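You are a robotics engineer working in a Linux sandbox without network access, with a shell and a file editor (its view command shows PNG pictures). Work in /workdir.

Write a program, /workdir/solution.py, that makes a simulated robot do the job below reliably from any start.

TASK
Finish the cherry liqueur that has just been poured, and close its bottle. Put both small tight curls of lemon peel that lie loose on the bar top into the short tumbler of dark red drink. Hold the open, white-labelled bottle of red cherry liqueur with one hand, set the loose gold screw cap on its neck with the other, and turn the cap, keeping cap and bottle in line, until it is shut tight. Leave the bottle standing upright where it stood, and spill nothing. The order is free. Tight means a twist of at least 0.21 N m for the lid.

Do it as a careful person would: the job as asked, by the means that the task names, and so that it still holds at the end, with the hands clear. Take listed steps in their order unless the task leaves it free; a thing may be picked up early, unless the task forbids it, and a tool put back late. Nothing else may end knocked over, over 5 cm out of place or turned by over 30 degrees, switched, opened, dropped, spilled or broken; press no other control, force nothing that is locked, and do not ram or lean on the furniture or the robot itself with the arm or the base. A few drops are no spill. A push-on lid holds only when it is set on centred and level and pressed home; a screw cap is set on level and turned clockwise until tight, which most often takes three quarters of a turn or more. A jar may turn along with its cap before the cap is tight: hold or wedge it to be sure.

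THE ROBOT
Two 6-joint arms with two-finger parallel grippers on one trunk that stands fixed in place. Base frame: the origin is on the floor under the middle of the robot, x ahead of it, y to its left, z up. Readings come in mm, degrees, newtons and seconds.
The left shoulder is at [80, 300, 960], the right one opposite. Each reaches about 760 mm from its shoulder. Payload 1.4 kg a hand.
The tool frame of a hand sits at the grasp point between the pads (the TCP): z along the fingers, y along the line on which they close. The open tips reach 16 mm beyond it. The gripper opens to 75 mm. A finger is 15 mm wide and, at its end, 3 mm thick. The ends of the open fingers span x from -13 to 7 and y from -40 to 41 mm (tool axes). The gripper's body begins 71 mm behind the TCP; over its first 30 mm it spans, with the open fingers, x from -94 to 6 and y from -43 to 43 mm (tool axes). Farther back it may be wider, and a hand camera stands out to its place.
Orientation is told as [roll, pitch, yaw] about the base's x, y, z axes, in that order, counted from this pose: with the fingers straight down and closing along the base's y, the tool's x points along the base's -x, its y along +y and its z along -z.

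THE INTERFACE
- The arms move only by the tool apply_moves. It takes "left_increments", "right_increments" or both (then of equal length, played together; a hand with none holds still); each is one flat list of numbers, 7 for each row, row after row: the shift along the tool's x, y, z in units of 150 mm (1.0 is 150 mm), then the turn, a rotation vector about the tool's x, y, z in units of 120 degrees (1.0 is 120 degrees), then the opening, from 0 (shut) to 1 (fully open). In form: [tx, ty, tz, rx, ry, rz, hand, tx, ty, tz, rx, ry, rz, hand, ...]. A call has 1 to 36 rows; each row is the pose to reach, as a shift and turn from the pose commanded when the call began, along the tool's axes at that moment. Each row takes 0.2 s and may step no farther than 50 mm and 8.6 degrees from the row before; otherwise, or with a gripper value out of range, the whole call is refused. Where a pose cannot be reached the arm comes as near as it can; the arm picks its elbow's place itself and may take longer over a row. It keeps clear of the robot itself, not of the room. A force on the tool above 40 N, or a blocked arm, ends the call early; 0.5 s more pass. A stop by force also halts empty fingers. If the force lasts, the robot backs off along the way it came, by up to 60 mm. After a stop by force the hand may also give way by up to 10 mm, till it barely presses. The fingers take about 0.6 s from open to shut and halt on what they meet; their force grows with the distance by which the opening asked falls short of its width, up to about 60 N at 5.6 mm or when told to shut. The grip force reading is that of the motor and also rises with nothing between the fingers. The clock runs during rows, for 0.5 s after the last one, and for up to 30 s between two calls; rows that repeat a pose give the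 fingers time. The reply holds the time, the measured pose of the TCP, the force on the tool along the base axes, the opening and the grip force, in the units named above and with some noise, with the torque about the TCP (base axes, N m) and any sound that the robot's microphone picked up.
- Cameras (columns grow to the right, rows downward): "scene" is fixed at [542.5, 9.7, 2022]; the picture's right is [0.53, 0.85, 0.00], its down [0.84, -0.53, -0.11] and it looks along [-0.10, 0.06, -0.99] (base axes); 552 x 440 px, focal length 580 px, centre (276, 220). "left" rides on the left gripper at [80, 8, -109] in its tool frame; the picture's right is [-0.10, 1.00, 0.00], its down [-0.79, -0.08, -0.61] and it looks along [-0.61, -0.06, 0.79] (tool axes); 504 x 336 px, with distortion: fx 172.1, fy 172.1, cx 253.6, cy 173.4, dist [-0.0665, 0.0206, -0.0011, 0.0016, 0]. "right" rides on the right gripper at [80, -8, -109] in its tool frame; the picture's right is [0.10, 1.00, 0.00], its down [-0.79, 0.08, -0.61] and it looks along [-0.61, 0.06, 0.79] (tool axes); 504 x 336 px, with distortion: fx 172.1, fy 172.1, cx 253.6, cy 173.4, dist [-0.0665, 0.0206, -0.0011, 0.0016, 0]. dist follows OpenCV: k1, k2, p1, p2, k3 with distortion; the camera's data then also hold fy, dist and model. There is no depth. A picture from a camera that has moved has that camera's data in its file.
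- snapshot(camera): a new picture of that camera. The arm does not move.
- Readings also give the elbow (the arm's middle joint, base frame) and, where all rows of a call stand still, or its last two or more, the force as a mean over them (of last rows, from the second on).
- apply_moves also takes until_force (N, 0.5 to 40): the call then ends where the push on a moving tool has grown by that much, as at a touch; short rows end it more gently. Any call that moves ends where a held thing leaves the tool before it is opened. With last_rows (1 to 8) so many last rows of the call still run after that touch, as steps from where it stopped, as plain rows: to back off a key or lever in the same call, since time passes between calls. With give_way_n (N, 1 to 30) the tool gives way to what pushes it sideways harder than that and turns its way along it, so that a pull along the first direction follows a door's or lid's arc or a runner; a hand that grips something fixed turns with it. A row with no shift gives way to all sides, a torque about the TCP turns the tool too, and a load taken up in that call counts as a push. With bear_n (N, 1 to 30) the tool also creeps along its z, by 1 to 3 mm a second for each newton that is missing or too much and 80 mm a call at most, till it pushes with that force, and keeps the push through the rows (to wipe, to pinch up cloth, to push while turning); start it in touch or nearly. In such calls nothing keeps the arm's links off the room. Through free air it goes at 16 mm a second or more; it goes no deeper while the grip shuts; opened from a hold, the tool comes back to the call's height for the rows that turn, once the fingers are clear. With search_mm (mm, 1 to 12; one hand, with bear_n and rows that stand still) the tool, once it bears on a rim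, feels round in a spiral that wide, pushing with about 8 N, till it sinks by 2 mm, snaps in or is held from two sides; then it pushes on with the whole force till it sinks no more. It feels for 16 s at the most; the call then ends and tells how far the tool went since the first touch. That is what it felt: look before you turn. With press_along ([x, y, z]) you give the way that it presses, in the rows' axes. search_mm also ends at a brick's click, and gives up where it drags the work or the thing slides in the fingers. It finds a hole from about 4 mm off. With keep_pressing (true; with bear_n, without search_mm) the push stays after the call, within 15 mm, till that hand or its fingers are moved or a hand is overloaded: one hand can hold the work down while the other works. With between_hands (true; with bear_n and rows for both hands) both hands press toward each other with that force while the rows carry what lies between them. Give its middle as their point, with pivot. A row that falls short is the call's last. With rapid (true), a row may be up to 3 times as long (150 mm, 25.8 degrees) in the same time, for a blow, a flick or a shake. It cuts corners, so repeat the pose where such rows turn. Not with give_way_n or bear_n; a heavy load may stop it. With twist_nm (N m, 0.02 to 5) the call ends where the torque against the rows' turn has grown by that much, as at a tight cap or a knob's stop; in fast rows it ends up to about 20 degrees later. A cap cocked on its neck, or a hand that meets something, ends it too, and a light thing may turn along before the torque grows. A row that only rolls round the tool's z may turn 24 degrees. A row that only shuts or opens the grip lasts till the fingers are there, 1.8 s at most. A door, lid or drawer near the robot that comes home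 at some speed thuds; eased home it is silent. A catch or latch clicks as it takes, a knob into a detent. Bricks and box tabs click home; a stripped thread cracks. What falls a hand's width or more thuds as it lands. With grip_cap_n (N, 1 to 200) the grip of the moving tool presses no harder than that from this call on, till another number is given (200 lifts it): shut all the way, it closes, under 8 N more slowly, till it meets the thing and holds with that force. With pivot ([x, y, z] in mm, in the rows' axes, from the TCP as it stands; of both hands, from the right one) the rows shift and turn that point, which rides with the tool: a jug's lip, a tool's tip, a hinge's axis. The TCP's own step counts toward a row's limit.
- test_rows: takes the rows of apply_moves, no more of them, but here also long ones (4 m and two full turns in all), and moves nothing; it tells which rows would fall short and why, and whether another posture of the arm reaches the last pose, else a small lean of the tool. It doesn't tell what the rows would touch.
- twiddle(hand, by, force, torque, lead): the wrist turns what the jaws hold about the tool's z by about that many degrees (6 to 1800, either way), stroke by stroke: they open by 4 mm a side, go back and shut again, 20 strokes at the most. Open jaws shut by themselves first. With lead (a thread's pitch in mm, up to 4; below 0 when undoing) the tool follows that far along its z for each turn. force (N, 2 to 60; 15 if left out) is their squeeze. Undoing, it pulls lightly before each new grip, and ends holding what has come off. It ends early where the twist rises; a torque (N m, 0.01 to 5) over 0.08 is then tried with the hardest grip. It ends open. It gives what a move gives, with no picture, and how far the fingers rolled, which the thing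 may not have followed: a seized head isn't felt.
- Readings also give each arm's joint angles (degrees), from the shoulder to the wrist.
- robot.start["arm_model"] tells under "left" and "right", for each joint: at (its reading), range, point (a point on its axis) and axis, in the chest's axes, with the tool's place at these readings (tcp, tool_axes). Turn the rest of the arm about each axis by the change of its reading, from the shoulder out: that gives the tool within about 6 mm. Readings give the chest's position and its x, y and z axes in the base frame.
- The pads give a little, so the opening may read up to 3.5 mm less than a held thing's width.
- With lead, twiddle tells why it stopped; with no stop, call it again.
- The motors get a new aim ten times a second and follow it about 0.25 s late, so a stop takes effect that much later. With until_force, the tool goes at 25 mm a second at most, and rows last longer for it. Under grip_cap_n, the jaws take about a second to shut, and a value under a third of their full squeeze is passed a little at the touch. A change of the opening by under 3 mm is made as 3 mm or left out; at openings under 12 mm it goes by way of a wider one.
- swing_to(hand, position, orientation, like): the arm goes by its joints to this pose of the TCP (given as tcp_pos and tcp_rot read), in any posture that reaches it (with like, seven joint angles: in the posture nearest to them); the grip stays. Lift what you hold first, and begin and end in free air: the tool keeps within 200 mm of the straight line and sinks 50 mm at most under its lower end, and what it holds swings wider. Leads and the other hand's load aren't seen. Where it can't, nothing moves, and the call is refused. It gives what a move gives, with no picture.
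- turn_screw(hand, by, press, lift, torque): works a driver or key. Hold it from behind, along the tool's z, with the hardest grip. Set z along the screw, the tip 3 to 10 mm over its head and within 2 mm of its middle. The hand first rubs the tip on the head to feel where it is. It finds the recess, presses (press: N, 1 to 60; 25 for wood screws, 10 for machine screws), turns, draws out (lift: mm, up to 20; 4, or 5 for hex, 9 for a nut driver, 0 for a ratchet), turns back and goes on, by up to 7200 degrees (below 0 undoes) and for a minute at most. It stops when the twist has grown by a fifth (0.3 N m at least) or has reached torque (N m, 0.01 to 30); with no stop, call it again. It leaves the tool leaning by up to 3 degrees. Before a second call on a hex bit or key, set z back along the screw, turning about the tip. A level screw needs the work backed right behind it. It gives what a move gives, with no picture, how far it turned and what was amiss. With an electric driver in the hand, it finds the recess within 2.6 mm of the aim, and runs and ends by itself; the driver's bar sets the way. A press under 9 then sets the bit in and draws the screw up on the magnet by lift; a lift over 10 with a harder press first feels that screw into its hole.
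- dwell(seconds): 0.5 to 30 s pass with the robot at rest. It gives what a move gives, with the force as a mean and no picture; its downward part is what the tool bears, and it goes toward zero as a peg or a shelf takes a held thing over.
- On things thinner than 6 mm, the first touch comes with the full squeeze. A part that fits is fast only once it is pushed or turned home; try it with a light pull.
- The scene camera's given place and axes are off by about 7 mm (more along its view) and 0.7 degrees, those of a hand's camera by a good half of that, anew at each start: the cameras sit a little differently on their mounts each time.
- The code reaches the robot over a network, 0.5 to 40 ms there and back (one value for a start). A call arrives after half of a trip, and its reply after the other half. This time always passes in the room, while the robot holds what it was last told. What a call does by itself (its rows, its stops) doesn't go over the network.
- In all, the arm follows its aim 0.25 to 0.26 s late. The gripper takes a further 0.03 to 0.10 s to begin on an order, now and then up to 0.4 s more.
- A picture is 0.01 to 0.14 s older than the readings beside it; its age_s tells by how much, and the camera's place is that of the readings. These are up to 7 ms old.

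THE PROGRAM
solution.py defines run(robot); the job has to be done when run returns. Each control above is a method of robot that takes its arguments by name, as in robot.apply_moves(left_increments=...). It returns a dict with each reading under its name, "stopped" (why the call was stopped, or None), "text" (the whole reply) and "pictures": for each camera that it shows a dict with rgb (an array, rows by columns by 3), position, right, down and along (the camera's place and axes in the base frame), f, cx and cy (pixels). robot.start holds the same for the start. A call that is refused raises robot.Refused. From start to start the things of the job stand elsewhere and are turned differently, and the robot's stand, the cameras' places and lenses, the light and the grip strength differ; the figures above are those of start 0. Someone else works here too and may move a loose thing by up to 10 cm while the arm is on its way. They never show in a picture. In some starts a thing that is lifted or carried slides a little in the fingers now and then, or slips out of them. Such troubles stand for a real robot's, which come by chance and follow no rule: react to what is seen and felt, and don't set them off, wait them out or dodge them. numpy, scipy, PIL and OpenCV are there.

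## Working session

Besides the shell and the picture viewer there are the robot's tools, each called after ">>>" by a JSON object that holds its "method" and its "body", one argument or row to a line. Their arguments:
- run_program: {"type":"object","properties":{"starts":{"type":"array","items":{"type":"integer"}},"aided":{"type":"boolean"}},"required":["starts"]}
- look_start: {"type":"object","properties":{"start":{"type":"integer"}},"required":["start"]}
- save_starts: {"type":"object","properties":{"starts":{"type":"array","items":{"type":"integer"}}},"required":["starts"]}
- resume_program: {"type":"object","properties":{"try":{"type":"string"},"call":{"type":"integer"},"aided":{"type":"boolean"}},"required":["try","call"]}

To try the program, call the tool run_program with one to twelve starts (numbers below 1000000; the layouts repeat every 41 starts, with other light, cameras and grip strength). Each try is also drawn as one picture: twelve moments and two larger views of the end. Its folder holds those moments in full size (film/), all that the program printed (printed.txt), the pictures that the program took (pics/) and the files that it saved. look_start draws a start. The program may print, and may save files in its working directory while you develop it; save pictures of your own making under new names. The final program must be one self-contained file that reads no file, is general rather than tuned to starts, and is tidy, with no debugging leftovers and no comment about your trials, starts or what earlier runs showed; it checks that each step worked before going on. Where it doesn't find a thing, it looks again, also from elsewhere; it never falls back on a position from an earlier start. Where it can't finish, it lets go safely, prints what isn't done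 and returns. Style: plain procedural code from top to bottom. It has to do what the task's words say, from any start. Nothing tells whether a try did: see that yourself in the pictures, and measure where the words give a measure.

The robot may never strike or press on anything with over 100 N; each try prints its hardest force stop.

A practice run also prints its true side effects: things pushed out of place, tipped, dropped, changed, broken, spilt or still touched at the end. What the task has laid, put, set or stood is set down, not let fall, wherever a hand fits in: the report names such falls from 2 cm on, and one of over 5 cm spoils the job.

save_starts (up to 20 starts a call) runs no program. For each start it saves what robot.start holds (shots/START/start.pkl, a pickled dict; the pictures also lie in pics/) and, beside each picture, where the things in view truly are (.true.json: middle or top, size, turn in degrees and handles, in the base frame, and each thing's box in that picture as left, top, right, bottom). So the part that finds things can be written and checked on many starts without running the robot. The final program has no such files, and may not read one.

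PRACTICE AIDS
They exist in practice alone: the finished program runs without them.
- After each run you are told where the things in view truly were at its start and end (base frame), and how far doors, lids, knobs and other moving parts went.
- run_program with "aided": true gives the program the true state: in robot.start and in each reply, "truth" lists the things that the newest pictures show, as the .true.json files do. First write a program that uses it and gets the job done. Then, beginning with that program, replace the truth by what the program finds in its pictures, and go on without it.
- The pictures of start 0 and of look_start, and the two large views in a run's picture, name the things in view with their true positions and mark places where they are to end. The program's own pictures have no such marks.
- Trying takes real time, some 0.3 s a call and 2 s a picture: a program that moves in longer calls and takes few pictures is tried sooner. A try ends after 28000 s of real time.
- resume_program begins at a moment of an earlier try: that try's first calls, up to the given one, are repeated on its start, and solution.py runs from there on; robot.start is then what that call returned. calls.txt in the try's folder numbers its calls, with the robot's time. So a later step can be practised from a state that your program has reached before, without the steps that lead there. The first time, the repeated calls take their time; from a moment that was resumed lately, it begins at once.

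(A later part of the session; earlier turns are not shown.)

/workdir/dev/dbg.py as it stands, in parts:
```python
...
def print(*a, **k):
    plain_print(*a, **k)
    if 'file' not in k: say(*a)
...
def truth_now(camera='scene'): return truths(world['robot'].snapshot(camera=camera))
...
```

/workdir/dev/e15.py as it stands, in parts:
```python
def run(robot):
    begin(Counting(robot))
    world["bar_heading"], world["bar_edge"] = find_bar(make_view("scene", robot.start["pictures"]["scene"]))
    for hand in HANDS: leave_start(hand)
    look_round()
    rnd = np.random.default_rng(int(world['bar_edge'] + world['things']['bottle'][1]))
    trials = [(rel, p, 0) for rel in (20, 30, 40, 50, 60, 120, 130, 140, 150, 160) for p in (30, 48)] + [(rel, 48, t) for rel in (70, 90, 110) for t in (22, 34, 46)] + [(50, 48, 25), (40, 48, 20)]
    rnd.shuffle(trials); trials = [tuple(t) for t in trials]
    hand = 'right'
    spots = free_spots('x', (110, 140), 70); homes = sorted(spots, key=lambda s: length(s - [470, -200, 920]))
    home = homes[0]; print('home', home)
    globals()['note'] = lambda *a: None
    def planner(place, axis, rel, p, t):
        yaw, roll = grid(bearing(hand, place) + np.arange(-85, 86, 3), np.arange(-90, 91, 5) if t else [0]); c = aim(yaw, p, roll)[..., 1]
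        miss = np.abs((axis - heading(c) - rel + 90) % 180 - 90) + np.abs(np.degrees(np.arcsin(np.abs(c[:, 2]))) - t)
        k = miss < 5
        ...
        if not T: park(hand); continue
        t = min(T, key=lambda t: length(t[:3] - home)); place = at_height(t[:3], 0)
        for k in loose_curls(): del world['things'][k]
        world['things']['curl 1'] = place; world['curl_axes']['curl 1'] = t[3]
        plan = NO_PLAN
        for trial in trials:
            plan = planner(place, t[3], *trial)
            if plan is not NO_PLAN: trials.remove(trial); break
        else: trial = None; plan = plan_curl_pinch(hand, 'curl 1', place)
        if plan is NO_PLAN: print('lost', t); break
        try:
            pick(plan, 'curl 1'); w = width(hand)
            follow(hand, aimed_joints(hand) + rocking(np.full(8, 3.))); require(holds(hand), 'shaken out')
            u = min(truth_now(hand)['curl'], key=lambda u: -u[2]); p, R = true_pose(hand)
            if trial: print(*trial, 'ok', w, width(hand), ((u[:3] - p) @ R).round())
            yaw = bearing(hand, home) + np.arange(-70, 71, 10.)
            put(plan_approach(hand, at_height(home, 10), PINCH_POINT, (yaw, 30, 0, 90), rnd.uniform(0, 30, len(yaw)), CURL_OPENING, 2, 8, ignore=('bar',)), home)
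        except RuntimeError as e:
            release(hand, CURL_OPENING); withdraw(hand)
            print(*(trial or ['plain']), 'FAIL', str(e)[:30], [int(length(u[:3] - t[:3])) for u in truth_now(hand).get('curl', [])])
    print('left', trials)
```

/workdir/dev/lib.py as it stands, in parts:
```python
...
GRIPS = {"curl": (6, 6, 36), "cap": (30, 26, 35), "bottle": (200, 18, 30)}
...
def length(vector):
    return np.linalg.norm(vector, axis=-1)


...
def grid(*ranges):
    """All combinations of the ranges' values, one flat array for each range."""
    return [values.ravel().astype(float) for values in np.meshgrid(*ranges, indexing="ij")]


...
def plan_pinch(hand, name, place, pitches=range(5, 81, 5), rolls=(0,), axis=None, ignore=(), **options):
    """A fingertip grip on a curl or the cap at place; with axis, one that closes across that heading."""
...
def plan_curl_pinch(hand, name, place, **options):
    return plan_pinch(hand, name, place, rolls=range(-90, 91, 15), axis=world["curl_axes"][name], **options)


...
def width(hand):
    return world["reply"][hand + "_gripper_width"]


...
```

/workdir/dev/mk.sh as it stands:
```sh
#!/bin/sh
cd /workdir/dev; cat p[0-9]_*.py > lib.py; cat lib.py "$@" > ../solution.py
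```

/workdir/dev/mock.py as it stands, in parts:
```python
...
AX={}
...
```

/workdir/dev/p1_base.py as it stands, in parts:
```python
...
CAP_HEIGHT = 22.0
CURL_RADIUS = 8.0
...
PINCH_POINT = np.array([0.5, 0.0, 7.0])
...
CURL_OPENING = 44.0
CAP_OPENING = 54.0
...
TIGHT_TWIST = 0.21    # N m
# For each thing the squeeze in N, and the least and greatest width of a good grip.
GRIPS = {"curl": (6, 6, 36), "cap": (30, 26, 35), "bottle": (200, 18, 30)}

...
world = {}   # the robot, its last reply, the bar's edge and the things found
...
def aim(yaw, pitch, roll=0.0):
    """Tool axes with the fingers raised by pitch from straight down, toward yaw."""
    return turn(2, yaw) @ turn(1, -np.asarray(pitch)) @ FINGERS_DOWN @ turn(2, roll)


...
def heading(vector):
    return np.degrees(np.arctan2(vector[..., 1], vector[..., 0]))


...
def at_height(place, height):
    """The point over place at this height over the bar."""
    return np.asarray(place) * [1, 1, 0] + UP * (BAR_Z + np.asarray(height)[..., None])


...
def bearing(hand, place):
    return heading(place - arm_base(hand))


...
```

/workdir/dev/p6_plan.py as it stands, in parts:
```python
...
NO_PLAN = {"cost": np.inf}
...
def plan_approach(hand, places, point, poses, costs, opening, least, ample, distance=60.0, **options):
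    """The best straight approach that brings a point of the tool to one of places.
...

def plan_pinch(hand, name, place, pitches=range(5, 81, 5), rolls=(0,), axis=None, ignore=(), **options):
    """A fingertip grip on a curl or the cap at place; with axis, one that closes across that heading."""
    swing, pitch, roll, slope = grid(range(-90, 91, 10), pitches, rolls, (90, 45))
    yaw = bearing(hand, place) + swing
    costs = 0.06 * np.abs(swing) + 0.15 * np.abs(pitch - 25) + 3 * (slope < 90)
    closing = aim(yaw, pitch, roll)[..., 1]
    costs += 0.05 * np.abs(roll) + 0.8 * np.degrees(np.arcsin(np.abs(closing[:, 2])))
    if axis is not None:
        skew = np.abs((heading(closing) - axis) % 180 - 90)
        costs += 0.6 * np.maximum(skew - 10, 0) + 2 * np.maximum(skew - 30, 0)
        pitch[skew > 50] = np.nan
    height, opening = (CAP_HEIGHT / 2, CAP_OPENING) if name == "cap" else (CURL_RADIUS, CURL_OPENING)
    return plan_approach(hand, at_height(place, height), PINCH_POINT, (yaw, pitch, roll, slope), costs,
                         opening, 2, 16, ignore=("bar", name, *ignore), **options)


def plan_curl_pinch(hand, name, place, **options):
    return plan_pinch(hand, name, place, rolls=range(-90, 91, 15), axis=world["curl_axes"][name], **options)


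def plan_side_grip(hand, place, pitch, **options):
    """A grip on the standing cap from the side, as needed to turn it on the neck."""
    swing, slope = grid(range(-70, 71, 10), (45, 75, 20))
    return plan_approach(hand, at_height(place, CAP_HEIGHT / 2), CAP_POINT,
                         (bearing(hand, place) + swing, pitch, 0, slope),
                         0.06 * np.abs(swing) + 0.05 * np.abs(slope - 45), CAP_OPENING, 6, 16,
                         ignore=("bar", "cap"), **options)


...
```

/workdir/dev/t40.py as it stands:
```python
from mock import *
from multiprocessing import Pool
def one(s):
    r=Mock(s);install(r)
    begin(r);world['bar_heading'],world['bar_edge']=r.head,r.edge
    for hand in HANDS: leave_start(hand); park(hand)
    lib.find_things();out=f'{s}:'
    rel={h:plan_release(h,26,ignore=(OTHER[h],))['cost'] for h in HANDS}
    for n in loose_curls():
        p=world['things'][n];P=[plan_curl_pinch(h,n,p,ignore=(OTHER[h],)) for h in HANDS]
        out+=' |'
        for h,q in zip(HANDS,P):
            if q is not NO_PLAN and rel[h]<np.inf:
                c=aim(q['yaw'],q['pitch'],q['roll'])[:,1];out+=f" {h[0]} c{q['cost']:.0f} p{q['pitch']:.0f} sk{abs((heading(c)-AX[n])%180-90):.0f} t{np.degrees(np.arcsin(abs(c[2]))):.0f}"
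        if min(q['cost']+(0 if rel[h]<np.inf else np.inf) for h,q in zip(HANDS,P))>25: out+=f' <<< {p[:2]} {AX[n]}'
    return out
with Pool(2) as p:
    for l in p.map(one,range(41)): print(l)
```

>>> {"method": "run_program", "body": {
  "starts": [21,27],
  "aided": true
}}

```text
start 21: the program ran to its end; ended at 1016 s after 550 calls; force stops 5, the hardest at 40 N; side effects: none; picture: runs/028_start21/film.png
truly, at the start (base frame, mm): lemon twist middle [487.0, -75.0, 928.0], turned -158.0 degrees; tumbler middle [638.0, -63.0, 966.0], turned -145.0 degrees; lemon twist middle [393.0, -196.0, 928.0], turned -91.0 degrees; liqueur bottle middle [539.0, 48.0, 1046.0], turned -12.0 degrees; lid middle [450.0, 200.0, 931.0], turned 90.0 degrees; left bar drawer middle [503.0, 440.0, 771.0], slid to 0.0 (shut 0.0, open 320.0); lemon reamer middle [705.0, 275.0, 951.0], turned -90.0 degrees; middle bar drawer middle [503.0, -250.0, 771.0], slid to 0.0 (shut 0.0, open 320.0); lemon juice bottle middle [670.0, -456.0, 1014.0], turned 100.0 degrees; empty swing-top bottle lever middle [732.0, 445.0, 1068.0], turned to -0.0 degrees (shut 0.0, open 135.0)
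truly, at the end (base frame, mm): lemon twist middle [487.0, -75.0, 928.0], turned -158.0 degrees; tumbler middle [638.0, -63.0, 966.0], turned -145.0 degrees; lemon twist middle [464.0, -246.0, 928.0], turned -177.0 degrees; liqueur bottle middle [539.0, 48.0, 1046.0], turned -12.0 degrees; middle bar drawer middle [503.0, -250.0, 771.0], slid to 0.0 (shut 0.0, open 320.0); lemon juice bottle stopper middle [671.0, -420.0, 1029.0], turned to -157.3 degrees (shut 0.0, open 180.0); honey syrup bottle middle [702.0, -392.0, 1014.0], turned 77.0 degrees; gin bottle middle [730.0, -295.0, 1072.0], turned 60.0 degrees; lemon juice bottle middle [670.0, -456.0, 1014.0], turned 100.0 degrees; lid middle [450.0, 200.0, 931.0], turned 90.0 degrees; gin bottle cap middle [730.0, -295.0, 1218.0], turned 60.0 degrees; left bar drawer middle [503.0, 440.0, 771.0], slid to 0.0 (shut 0.0, open 320.0); cocktail shaker middle [695.0, -615.0, 995.0], turned 90.0 degrees; shaker lid middle [695.0, -615.0, 1097.0], turned 90.0 degrees
truly, parts that move: left bar drawer slides from 0 (shut) to 320 (open) mm: 0 at the start, 0 to 0 on the way, 0 at the end; middle bar drawer slides from 0 (shut) to 320 (open) mm: 0 at the start, 0 to 0 on the way, 0 at the end; empty swing-top bottle lever turns from 0 (shut) to 135 (open) degrees: -0 at the start, -0 to -0 on the way, -0 at the end; lemon juice bottle stopper turns from 0 (shut) to 180 (open) degrees: -157.3 at the start, -157.3 to -157.3 on the way, -157.3 at the end; lemon juice bottle bail turns from 0 (shut) to 170 (open) degrees: 168.1 at the start, 168.1 to 168.1 on the way, 168.1 at the end; lemon juice bottle lever turns from 0 (shut) to 135 (open) degrees: 24.3 at the start, 24.3 to 24.3 on the way, 24.3 at the end; honey syrup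 bottle stopper turns from 0 (shut) to 180 (open) degrees: -63.8 at the start, -63.8 to -63.8 on the way, -63.8 at the end; honey syrup bottle lever turns from 0 (shut) to 135 (open) degrees: 25 at the start, 25 to 25 on the way, 25 at the end
home [ 469.4 -251.1  920. ]
140 48 0 ok 20.9 20.9 [ 4. -4.  3.]
110 48 34 ok 15.0 15.0 [ 4.  1. 11.]
70 48 46 ok 14.3 14.3 [ 4.  1. 15.]
70 48 34 FAIL the fingers missed the curl 1 [180, 0]
30 30 0 ok 23.0 23.0 [3. 1. 6.]
30 48 0 ok 23.0 23.0 [-0.  1.  9.]
40 30 0 ok 23.0 23.0 [ 2. -0.  6.]
20 48 0 ok 22.5 22.5 [-0.  1.  7.]
140 30 0 ok 32.4 32.4 [1. 1. 8.]
120 48 0 ok 15.4 15.4 [3. 1. 4.]
110 48 22 FAIL the fingers missed the curl 1 [175, 0]
110 48 46 ok 13.8 13.8 [ 8.  0. 12.]
160 30 0 ok 32.9 32.9 [-0. -1.  8.]
160 48 0 ok 33.1 33.1 [0. 2. 7.]
20 30 0 ok 22.8 22.8 [2. 2. 6.]
150 30 0 ok 33.4 33.4 [1. 1. 7.]
50 30 0 ok 22.3 22.3 [-0.  2.  8.]
50 48 0 ok 22.3 22.3 [-0.  2.  8.]
50 48 25 FAIL the fingers missed the curl 1 [178, 0]
70 48 22 FAIL the curl 1 slipped out of the  [178, 0]
40 48 20 FAIL the fingers missed the curl 1 [178, 31]
90 48 22 ok 15.0 15.0 [ 0. -1. 14.]
40 48 0 ok 23.0 23.0 [0. 2. 7.]
60 48 0 ok 21.4 21.4 [1. 2. 7.]
150 48 0 ok 33.1 33.1 [-1.  0. 10.]
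130 48 0 ok 15.0 15.0 [-7.  2. 15.]
90 48 34 ok 15.4 15.4 [ 8.  3. 12.]
60 30 0 ok 21.2 21.2 [1. 1. 6.]
120 30 0 ok 15.4 15.4 [-2. -1. 10.]
130 30 0 ok 15.2 15.2 [8. 0. 3.]
90 48 46 FAIL the curl 1 slipped out of the  [181, 8]
left []

start 27: the program ran to its end; ended at 1110 s after 570 calls; force stops 4, the hardest at 40 N; side effects: none; picture: runs/028_start27/film.png
truly, at the start (base frame, mm): lemon twist middle [539.0, -319.0, 928.0], turned 10.0 degrees; tumbler middle [633.0, -167.0, 966.0], turned -14.0 degrees; lemon twist middle [509.0, -118.0, 928.0], turned -102.0 degrees; liqueur bottle middle [490.0, 10.0, 1046.0], turned 2.0 degrees; lid middle [500.0, 250.0, 931.0], turned 90.0 degrees; middle bar drawer middle [553.0, -200.0, 771.0], slid to 0.0 (shut 0.0, open 320.0); left bar drawer middle [553.0, 490.0, 771.0], slid to 0.0 (shut 0.0, open 320.0); lemon juice bottle middle [720.0, -406.0, 1014.0], turned 100.0 degrees; lemon juice bottle stopper middle [721.0, -370.0, 1029.0], turned to -157.3 degrees (shut 0.0, open 180.0)
truly, at the end (base frame, mm): lemon twist middle [492.0, -207.0, 928.0], turned -29.0 degrees; tumbler middle [633.0, -167.0, 966.0], turned -14.0 degrees; lemon twist middle [421.0, -467.0, 928.0], turned 176.0 degrees; liqueur bottle middle [490.0, 10.0, 1046.0], turned 2.0 degrees; middle bar drawer middle [553.0, -200.0, 771.0], slid to 0.0 (shut 0.0, open 320.0); lemon juice bottle stopper middle [721.0, -370.0, 1029.0], turned to -157.3 degrees (shut 0.0, open 180.0); honey syrup bottle middle [752.0, -342.0, 1014.0], turned 77.0 degrees; lemon juice bottle bail middle [721.0, -383.0, 1047.0], turned to 168.1 degrees (shut 0.0, open 170.0); gin bottle middle [780.0, -245.0, 1072.0], turned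 60.0 degrees; lid middle [500.0, 250.0, 931.0], turned 90.0 degrees; lemon juice bottle middle [720.0, -406.0, 1014.0], turned 100.0 degrees; lemon juice bottle lever middle [721.0, -392.0, 1072.0], turned to 24.3 degrees (shut 0.0, open 135.0); honey syrup bottle lever middle [759.0, -353.0, 1072.0], turned to 25.0 degrees (shut 0.0, open 135.0); honey syrup bottle bail middle [766.0, -363.0, 1050.0], turned to 160.2 degrees (shut 0.0, open 170.0); honey syrup bottle stopper middle [773.0, -375.0, 1034.0], turned to -63.8 degrees (shut 0.0, open 180.0); left bar drawer middle [553.0, 490.0, 771.0], slid to 0.0 (shut 0.0, open 320.0)
truly, parts that move: middle bar drawer slides from 0 (shut) to 320 (open) mm: 0 at the start, 0 to 0 on the way, 0 at the end; left bar drawer slides from 0 (shut) to 320 (open) mm: 0 at the start, 0 to 0 on the way, 0 at the end; lemon juice bottle stopper turns from 0 (shut) to 180 (open) degrees: -157.3 at the start, -157.3 to -157.3 on the way, -157.3 at the end; lemon juice bottle lever turns from 0 (shut) to 135 (open) degrees: 24.3 at the start, 24.3 to 24.3 on the way, 24.3 at the end; lemon juice bottle bail turns from 0 (shut) to 170 (open) degrees: 168.1 at the start, 168.1 to 168.1 on the way, 168.1 at the end; honey syrup bottle lever turns from 0 (shut) to 135 (open) degrees: 25 at the start, 25 to 25 on the way, 25 at the end; honey syrup bottle stopper turns from 0 (shut) to 180 (open) degrees: -63.8 at the start, -63.8 to -63.8 on the way, -63.8 at the end; honey syrup bottle bail turns from 0 (shut) to 170 (open) degrees: 160.2 at the start, 160.2 to 160.2 on the way, 160.2 at the end
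home [ 491.3 -209.3  920. ]
70 48 34 ok 15.3 15.3 [ 3. -0. 15.]
50 48 0 ok 22.1 22.1 [ 0.  1. 11.]
30 48 0 ok 23.1 22.8 [0. 2. 9.]
40 48 0 ok 23.1 22.8 [5. 3. 5.]
60 30 0 FAIL the fingers missed the curl 1 [116, 14]
120 48 0 FAIL the fingers missed the curl 1 [119, 20]
90 48 34 ok 15.0 15.0 [7. 2. 9.]
110 48 34 FAIL the fingers missed the curl 1 [128, 0]
70 48 22 ok 14.6 14.6 [11.  4.  4.]
90 48 22 ok 15.0 15.0 [9. 3. 7.]
150 48 0 ok 33.3 33.3 [4. 2. 6.]
60 48 0 ok 15.0 15.0 [2. 3. 8.]
160 30 0 ok 33.3 33.3 [5. 1. 6.]
40 30 0 ok 23.5 23.5 [-1.  1. 10.]
160 48 0 ok 33.3 14.3 [104. -78. -30.]
160 48 0 FAIL the curl 1 slipped out of the  [120, 52]
120 30 0 ok 15.0 15.0 [5. 2. 7.]
150 30 0 ok 33.3 33.3 [-1.  1. 10.]
130 48 0 FAIL the fingers missed the curl 1 [122, 41]
110 48 46 FAIL the fingers missed the curl 1 [144, 4]
20 48 0 ok 21.8 21.8 [7. 1. 4.]
50 30 0 ok 22.4 22.4 [2. 2. 8.]
90 48 46 FAIL the curl 1 slipped out of the  [122, 21]
140 30 0 FAIL the fingers missed the curl 1 [118, 277]
110 48 22 ok 15.0 15.0 [7. 2. 9.]
20 30 0 ok 22.4 22.4 [1. 3. 7.]
140 48 0 ok 32.3 32.3 [2. 2. 8.]
130 30 0 ok 15.3 15.3 [5. 2. 7.]
70 48 46 ok 15.3 15.3 [10.  2. 15.]
50 48 25 FAIL the curl 1 slipped out of the  [0, 259]
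40 48 20 FAIL the fingers missed the curl 1 [12, 259]
30 30 0 ok 23.5 23.5 [0. 2. 9.]
left []
```

```bash
cd /workdir/dev; python3 - <<'E'
s=open('e15.py').read()
a=s.index("    trials = [(rel");b=s.index("    rnd.shuffle")
s=s[:a]+"    trials = [(rel, p, 0) for rel in range(0, 180, 10) for p in (28, 48)]; GRIPS['curl'] = (3, 6, 36); RES = {}\n"+s[b:]
s=s.replace("if trial: print(*trial, 'ok', w, width(hand), ((u[:3] - p) @ R).round())","if trial: RES[trial] = '%.0f(%d,%d)' % (width(hand), *((u[:3] - p) @ R)[[0, 2]])")
s=s.replace("print(*(trial or ['plain']), 'FAIL', str(e)[:30], [int(length(u[:3] - t[:3])) for u in truth_now(hand).get('curl', [])])","RES[trial or (999, n, 0)] = 'FAIL' + str(e)[4:14] + str([int(length(u[:3] - t[:3])) for u in truth_now(hand).get('curl', [])])")
s=s.replace("    print('left', trials)","    print('left', trials); print(*[f'{k[0]}/{k[1]}:{v}' for k, v in sorted(RES.items())])")
s=s.replace("plan = plan_curl_pinch(hand, 'curl 1', place)","plan = plan_pinch(hand, 'curl 1', place, axis=t[3])")
open('e15.py','w').write(s)
E
sh mk.sh dbg.py e15.py
```

```text
(no output)
```

>>> {"method": "run_program", "body": {
  "starts": [27,39],
  "aided": true
}}

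```text
start 27: the program ran to its end; ended at 1334 s after 696 calls; force stops 0; side effects: none; picture: runs/029_start27/film.png
truly, at the start (base frame, mm): lemon twist middle [539.0, -319.0, 928.0], turned 10.0 degrees; tumbler middle [633.0, -167.0, 966.0], turned -14.0 degrees; lemon twist middle [509.0, -118.0, 928.0], turned -102.0 degrees; liqueur bottle middle [490.0, 10.0, 1046.0], turned 2.0 degrees; lid middle [500.0, 250.0, 931.0], turned 90.0 degrees; middle bar drawer middle [553.0, -200.0, 771.0], slid to 0.0 (shut 0.0, open 320.0); left bar drawer middle [553.0, 490.0, 771.0], slid to 0.0 (shut 0.0, open 320.0); lemon juice bottle middle [720.0, -406.0, 1014.0], turned 100.0 degrees; lemon juice bottle stopper middle [721.0, -370.0, 1029.0], turned to -157.3 degrees (shut 0.0, open 180.0)
truly, at the end (base frame, mm): lemon twist middle [539.0, -319.0, 928.0], turned 10.0 degrees; tumbler middle [633.0, -167.0, 966.0], turned -14.0 degrees; lemon twist middle [484.0, -206.0, 928.0], turned -27.0 degrees; liqueur bottle middle [490.0, 10.0, 1046.0], turned 2.0 degrees; middle bar drawer middle [553.0, -200.0, 771.0], slid to 0.0 (shut 0.0, open 320.0); lemon juice bottle stopper middle [721.0, -370.0, 1029.0], turned to -157.3 degrees (shut 0.0, open 180.0); honey syrup bottle middle [752.0, -342.0, 1014.0], turned 77.0 degrees; lemon juice bottle bail middle [721.0, -383.0, 1047.0], turned to 168.1 degrees (shut 0.0, open 170.0); gin bottle middle [780.0, -245.0, 1072.0], turned 60.0 degrees; lid middle [500.0, 250.0, 931.0], turned 90.0 degrees; lemon juice bottle middle [720.0, -406.0, 1014.0], turned 100.0 degrees; lemon juice bottle lever middle [721.0, -392.0, 1072.0], turned to 24.3 degrees (shut 0.0, open 135.0);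 honey syrup bottle lever middle [759.0, -353.0, 1072.0], turned to 25.0 degrees (shut 0.0, open 135.0); left bar drawer middle [553.0, 490.0, 771.0], slid to 0.0 (shut 0.0, open 320.0); cocktail shaker middle [745.0, -565.0, 995.0], turned 90.0 degrees
truly, parts that move: middle bar drawer slides from 0 (shut) to 320 (open) mm: 0 at the start, 0 to 0 on the way, 0 at the end; left bar drawer slides from 0 (shut) to 320 (open) mm: 0 at the start, 0 to 0 on the way, 0 at the end; lemon juice bottle stopper turns from 0 (shut) to 180 (open) degrees: -157.3 at the start, -157.3 to -157.3 on the way, -157.3 at the end; lemon juice bottle lever turns from 0 (shut) to 135 (open) degrees: 24.3 at the start, 24.3 to 24.3 on the way, 24.3 at the end; lemon juice bottle bail turns from 0 (shut) to 170 (open) degrees: 168.1 at the start, 168.1 to 168.1 on the way, 168.1 at the end; honey syrup bottle lever turns from 0 (shut) to 135 (open) degrees: 25 at the start, 25 to 25 on the way, 25 at the end; honey syrup bottle bail turns from 0 (shut) to 170 (open) degrees: 160.2 at the start, 160.2 to 160.2 on the way, 160.2 at the end; honey syrup bottle stopper turns from 0 (shut) to 180 (open) degrees: -63.8 at the start, -63.8 to -63.8 on the way, -63.8 at the end
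home [ 491.3 -209.3  920. ]
left []
0/28:FAILright hand[120, 65] 0/48:23(-1,10) 10/28:24(-3,5) 10/48:22(5,0) 20/28:22(4,6) 20/48:22(4,5) 30/28:24(4,6) 30/48:24(1,9) 40/28:22(0,9) 40/48:FAILright hand[117, 17] 50/28:FAILen out[121, 26] 50/48:23(3,6) 60/28:FAILfingers mi[119, 78] 60/48:15(9,0) 70/28:15(8,4) 70/48:15(9,0) 80/28:15(7,5) 80/48:15(5,4) 90/28:15(3,7) 90/48:15(0,10) 100/28:15(1,8) 100/48:15(2,8) 110/28:15(-3,9) 110/48:15(8,2) 120/28:FAILfingers mi[118, 12] 120/48:15(1,9) 130/28:21(3,8) 130/48:15(7,2) 140/28:20(8,5) 140/48:33(0,10) 150/28:33(0,8) 150/48:34(3,6) 160/28:33(3,8) 160/48:FAILright hand[126, 108] 170/28:32(-1,11) 170/48:22(7,0)

start 39: the program ran to its end; ended at 1169 s after 639 calls; force stops 0; side effects: none; picture: runs/029_start39/film.png
truly, at the start (base frame, mm): lemon twist middle [442.0, -139.0, 928.0], turned -141.0 degrees; tumbler middle [675.0, -130.0, 966.0], turned 67.0 degrees; lemon twist middle [431.0, -42.0, 928.0], turned 115.0 degrees; liqueur bottle middle [518.0, -34.0, 1046.0], turned -131.0 degrees; lid middle [500.0, 150.0, 931.0], turned 90.0 degrees; middle bar drawer middle [553.0, -300.0, 771.0], slid to 0.0 (shut 0.0, open 320.0); left bar drawer middle [553.0, 390.0, 771.0], slid to 0.0 (shut 0.0, open 320.0)
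truly, at the end (base frame, mm): lemon twist middle [530.0, -206.0, 928.0], turned 109.0 degrees; tumbler middle [675.0, -130.0, 966.0], turned 67.0 degrees; lemon twist middle [431.0, -42.0, 928.0], turned 115.0 degrees; liqueur bottle middle [518.0, -34.0, 1046.0], turned -131.0 degrees; middle bar drawer middle [553.0, -300.0, 771.0], slid to 0.0 (shut 0.0, open 320.0); gin bottle middle [780.0, -345.0, 1072.0], turned 60.0 degrees; honey syrup bottle middle [752.0, -442.0, 1014.0], turned 77.0 degrees; lemon juice bottle stopper middle [721.0, -470.0, 1029.0], turned to -157.3 degrees (shut 0.0, open 180.0); lemon juice bottle bail middle [721.0, -483.0, 1047.0], turned to 168.1 degrees (shut 0.0, open 170.0); lemon juice bottle middle [720.0, -506.0, 1014.0], turned 100.0 degrees; lemon juice bottle lever middle [721.0, -492.0, 1072.0], turned to 24.3 degrees (shut 0.0, open 135.0); gin bottle cap middle [780.0, -345.0, 1218.0], turned 60.0 degrees; lid middle [500.0, 150.0, 931.0], turned 90.0 degrees; cocktail glass middle [944.0, -194.0, 979.0], turned 90.0 degrees; lemon middle [888.0, 45.0, 951.0]; left bar drawer middle [553.0, 390.0, 771.0], slid to 0.0 (shut 0.0, open 320.0)
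truly, parts that move: middle bar drawer slides from 0 (shut) to 320 (open) mm: 0 at the start, 0 to 0 on the way, 0 at the end; left bar drawer slides from 0 (shut) to 320 (open) mm: 0 at the start, 0 to 0 on the way, 0 at the end; lemon juice bottle stopper turns from 0 (shut) to 180 (open) degrees: -157.3 at the start, -157.3 to -157.3 on the way, -157.3 at the end; lemon juice bottle bail turns from 0 (shut) to 170 (open) degrees: 168.1 at the start, 168.1 to 168.1 on the way, 168.1 at the end; lemon juice bottle lever turns from 0 (shut) to 135 (open) degrees: 24.3 at the start, 24.3 to 24.3 on the way, 24.3 at the end; honey syrup bottle lever turns from 0 (shut) to 135 (open) degrees: 25 at the start, 25 to 25 on the way, 25 at the end; honey syrup bottle bail turns from 0 (shut) to 170 (open) degrees: 160.2 at the start, 160.2 to 160.2 on the way, 160.2 at the end; honey syrup bottle stopper turns from 0 (shut) to 180 (open) degrees: -63.8 at the start, -63.8 to -63.8 on the way, -63.8 at the end
home [ 519.1 -209.6  920. ]
left []
0/28:FAILfingers mi[21, 189] 0/48:23(-6,9) 10/28:23(-4,7) 10/48:FAILfingers mi[31, 216] 20/28:24(2,6) 20/48:23(0,7) 30/28:22(2,6) 30/48:23(0,9) 40/28:23(1,8) 40/48:23(-1,10) 50/28:23(2,7) 50/48:23(0,9) 60/28:15(6,5) 60/48:15(-3,12) 70/28:15(9,4) 70/48:15(0,8) 80/28:15(0,9) 80/48:15(0,9) 90/28:15(2,7) 90/48:15(1,7) 100/28:15(0,8) 100/48:15(2,10) 110/28:15(0,8) 110/48:15(0,9) 120/28:FAILright hand[21, 196] 120/48:15(-1,10) 130/28:FAILfingers mi[18, 189] 130/48:31(1,7) 140/28:FAILright hand[1, 187] 140/48:FAILright hand[35, 191] 150/28:33(0,9) 150/48:33(0,7) 160/28:33(2,7) 160/48:33(-1,10) 170/28:FAILfingers mi[30, 192] 170/48:24(8,0)
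```

```bash
cd /workdir/dev; python3 - <<'E'
s=open('p1_base.py').read()
s=s.replace('"curl": (6, 6, 36)','"curl": (4, 10, 36)')
s=s.replace('''# For each thing the squeeze''','''# How poorly a curl is held, by the angle from the fingers' closing line to its axis.
CURL_GRIP_COST = np.array([[0, 50], [10, 40], [20, 12], [30, 10], [42, 12], [60, 20], [70, 5], [80, 0], [100, 0],
                           [110, 5], [120, 35], [140, 40], [150, 22], [158, 22], [170, 50]])
# For each thing the squeeze''')
open('p1_base.py','w').write(s)
s=open('p6_plan.py').read()
a=s.index("def plan_pinch");b=s.index("def plan_side_grip")
s=s[:a]+'''def plan_pinch(hand, name, place, pitches=range(5, 81, 5), rolls=(0,), axis=None, ignore=(), **options):
    """A fingertip grip on a curl or the cap at place; axis is the heading of a curl's axis."""
    swing, pitch, roll, slope = grid(range(-90, 91, 6), pitches, rolls, (90, 45))
    yaw = bearing(hand, place) + swing
    closing = aim(yaw, pitch, roll)[..., 1]
    tilt = np.degrees(np.arcsin(np.abs(closing[:, 2])))
    costs = 0.06 * np.abs(swing) + 0.15 * np.abs(pitch - 25) + 0.05 * np.abs(roll) + tilt + 3 * (slope < 90)
    if axis is not None:
        costs += np.interp((axis - heading(closing)) % 180, *CURL_GRIP_COST.T)
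    height, opening = (CAP_HEIGHT / 2, CAP_OPENING) if name == "cap" else (CURL_RADIUS, CURL_OPENING)
    level = tilt < 10
    return plan_approach(hand, at_height(place, height), PINCH_POINT,
                         (yaw[level], pitch[level], roll[level], slope[level]), costs[level],
                         opening, 2, 16, ignore=("bar", name, *ignore), **options)


def plan_curl_pinch(hand, name, place, **options):
    return plan_pinch(hand, name, place, rolls=(0, -10, 10, -20, 20, -50, 50, -90, 90),
                      axis=world["curl_axes"][name], **options)


'''+s[b:]
open('p6_plan.py','w').write(s)
s=open('t40.py').read()
s=s.replace("sk{abs((heading(c)-AX[n])%180-90):.0f}","rel{(AX[n]-heading(c))%180:.0f}").replace("if q is not NO_PLAN and rel[h]<np.inf:","if q is not NO_PLAN:").replace("{h[0]} c","{h[0]}{'' if rel[h]<np.inf else '(norel)'} c")
s=s.replace(">25: out+=",">14: out+=").replace("print(l)","print(l) if '<<<' in l else None")
open('t40.py','w').write(s)
E
sh mk.sh dbg.py;OMP_NUM_THREADS=1 python3 t40.py
```

```text
3: | l(norel) c17 p60 rel34 t0 r c17 p50 rel26 t0 <<< [613. -75.] -78.0 | l(norel) c26 p50 rel156 t0 r c17 p50 rel106 t0 <<< [624.  25.] 52.0
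6: | r c15 p45 rel29 t0 <<< [ 660. -199.] 117.0 | l c37 p45 rel22 t7 r c38 p50 rel17 t0 <<< [603.  60.] -57.0
11: | r c2 p40 rel87 t0 | l(norel) c14 p35 rel25 t0 r c31 p70 rel154 t0 <<< [583. 139.] -112.0
12: | l c19 p60 rel20 t0 r c3 p25 rel97 t0 | l c18 p45 rel31 t0 r c30 p45 rel153 t0 <<< [606.   0.] 98.0
13: | r c43 p50 rel154 t0 <<< [ 709. -269.] 73.0 | l c34 p80 rel158 t0 r c7 p45 rel97 t0
14: | r c15 p40 rel23 t0 <<< [ 620. -158.] -77.0 | l c7 p45 rel101 t0 r c14 p50 rel103 t0
19: | <<< [ 789. -206.] 117.0 | l(norel) c55 p80 rel132 t0 r c3 p40 rel98 t0
22: | l c38 p45 rel154 t0 <<< [575. -55.] -1.0
28: | l c10 p60 rel102 t0 r c0 p25 rel89 t0 | l c26 p70 rel106 t0 r c16 p45 rel104 t0 <<< [561.  49.] 55.0
29: | r c13 p40 rel30 t0 | l c28 p45 rel52 t0 <<< [585.   3.] 77.0
30: | r c7 p45 rel81 t0 | l c62 p45 rel12 t7 <<< [492. 154.] -162.0
38: | r c18 p45 rel30 t0 <<< [ 688. -224.] 133.0 | l c3 p35 rel98 t0 r c4 p35 rel79 t0
```

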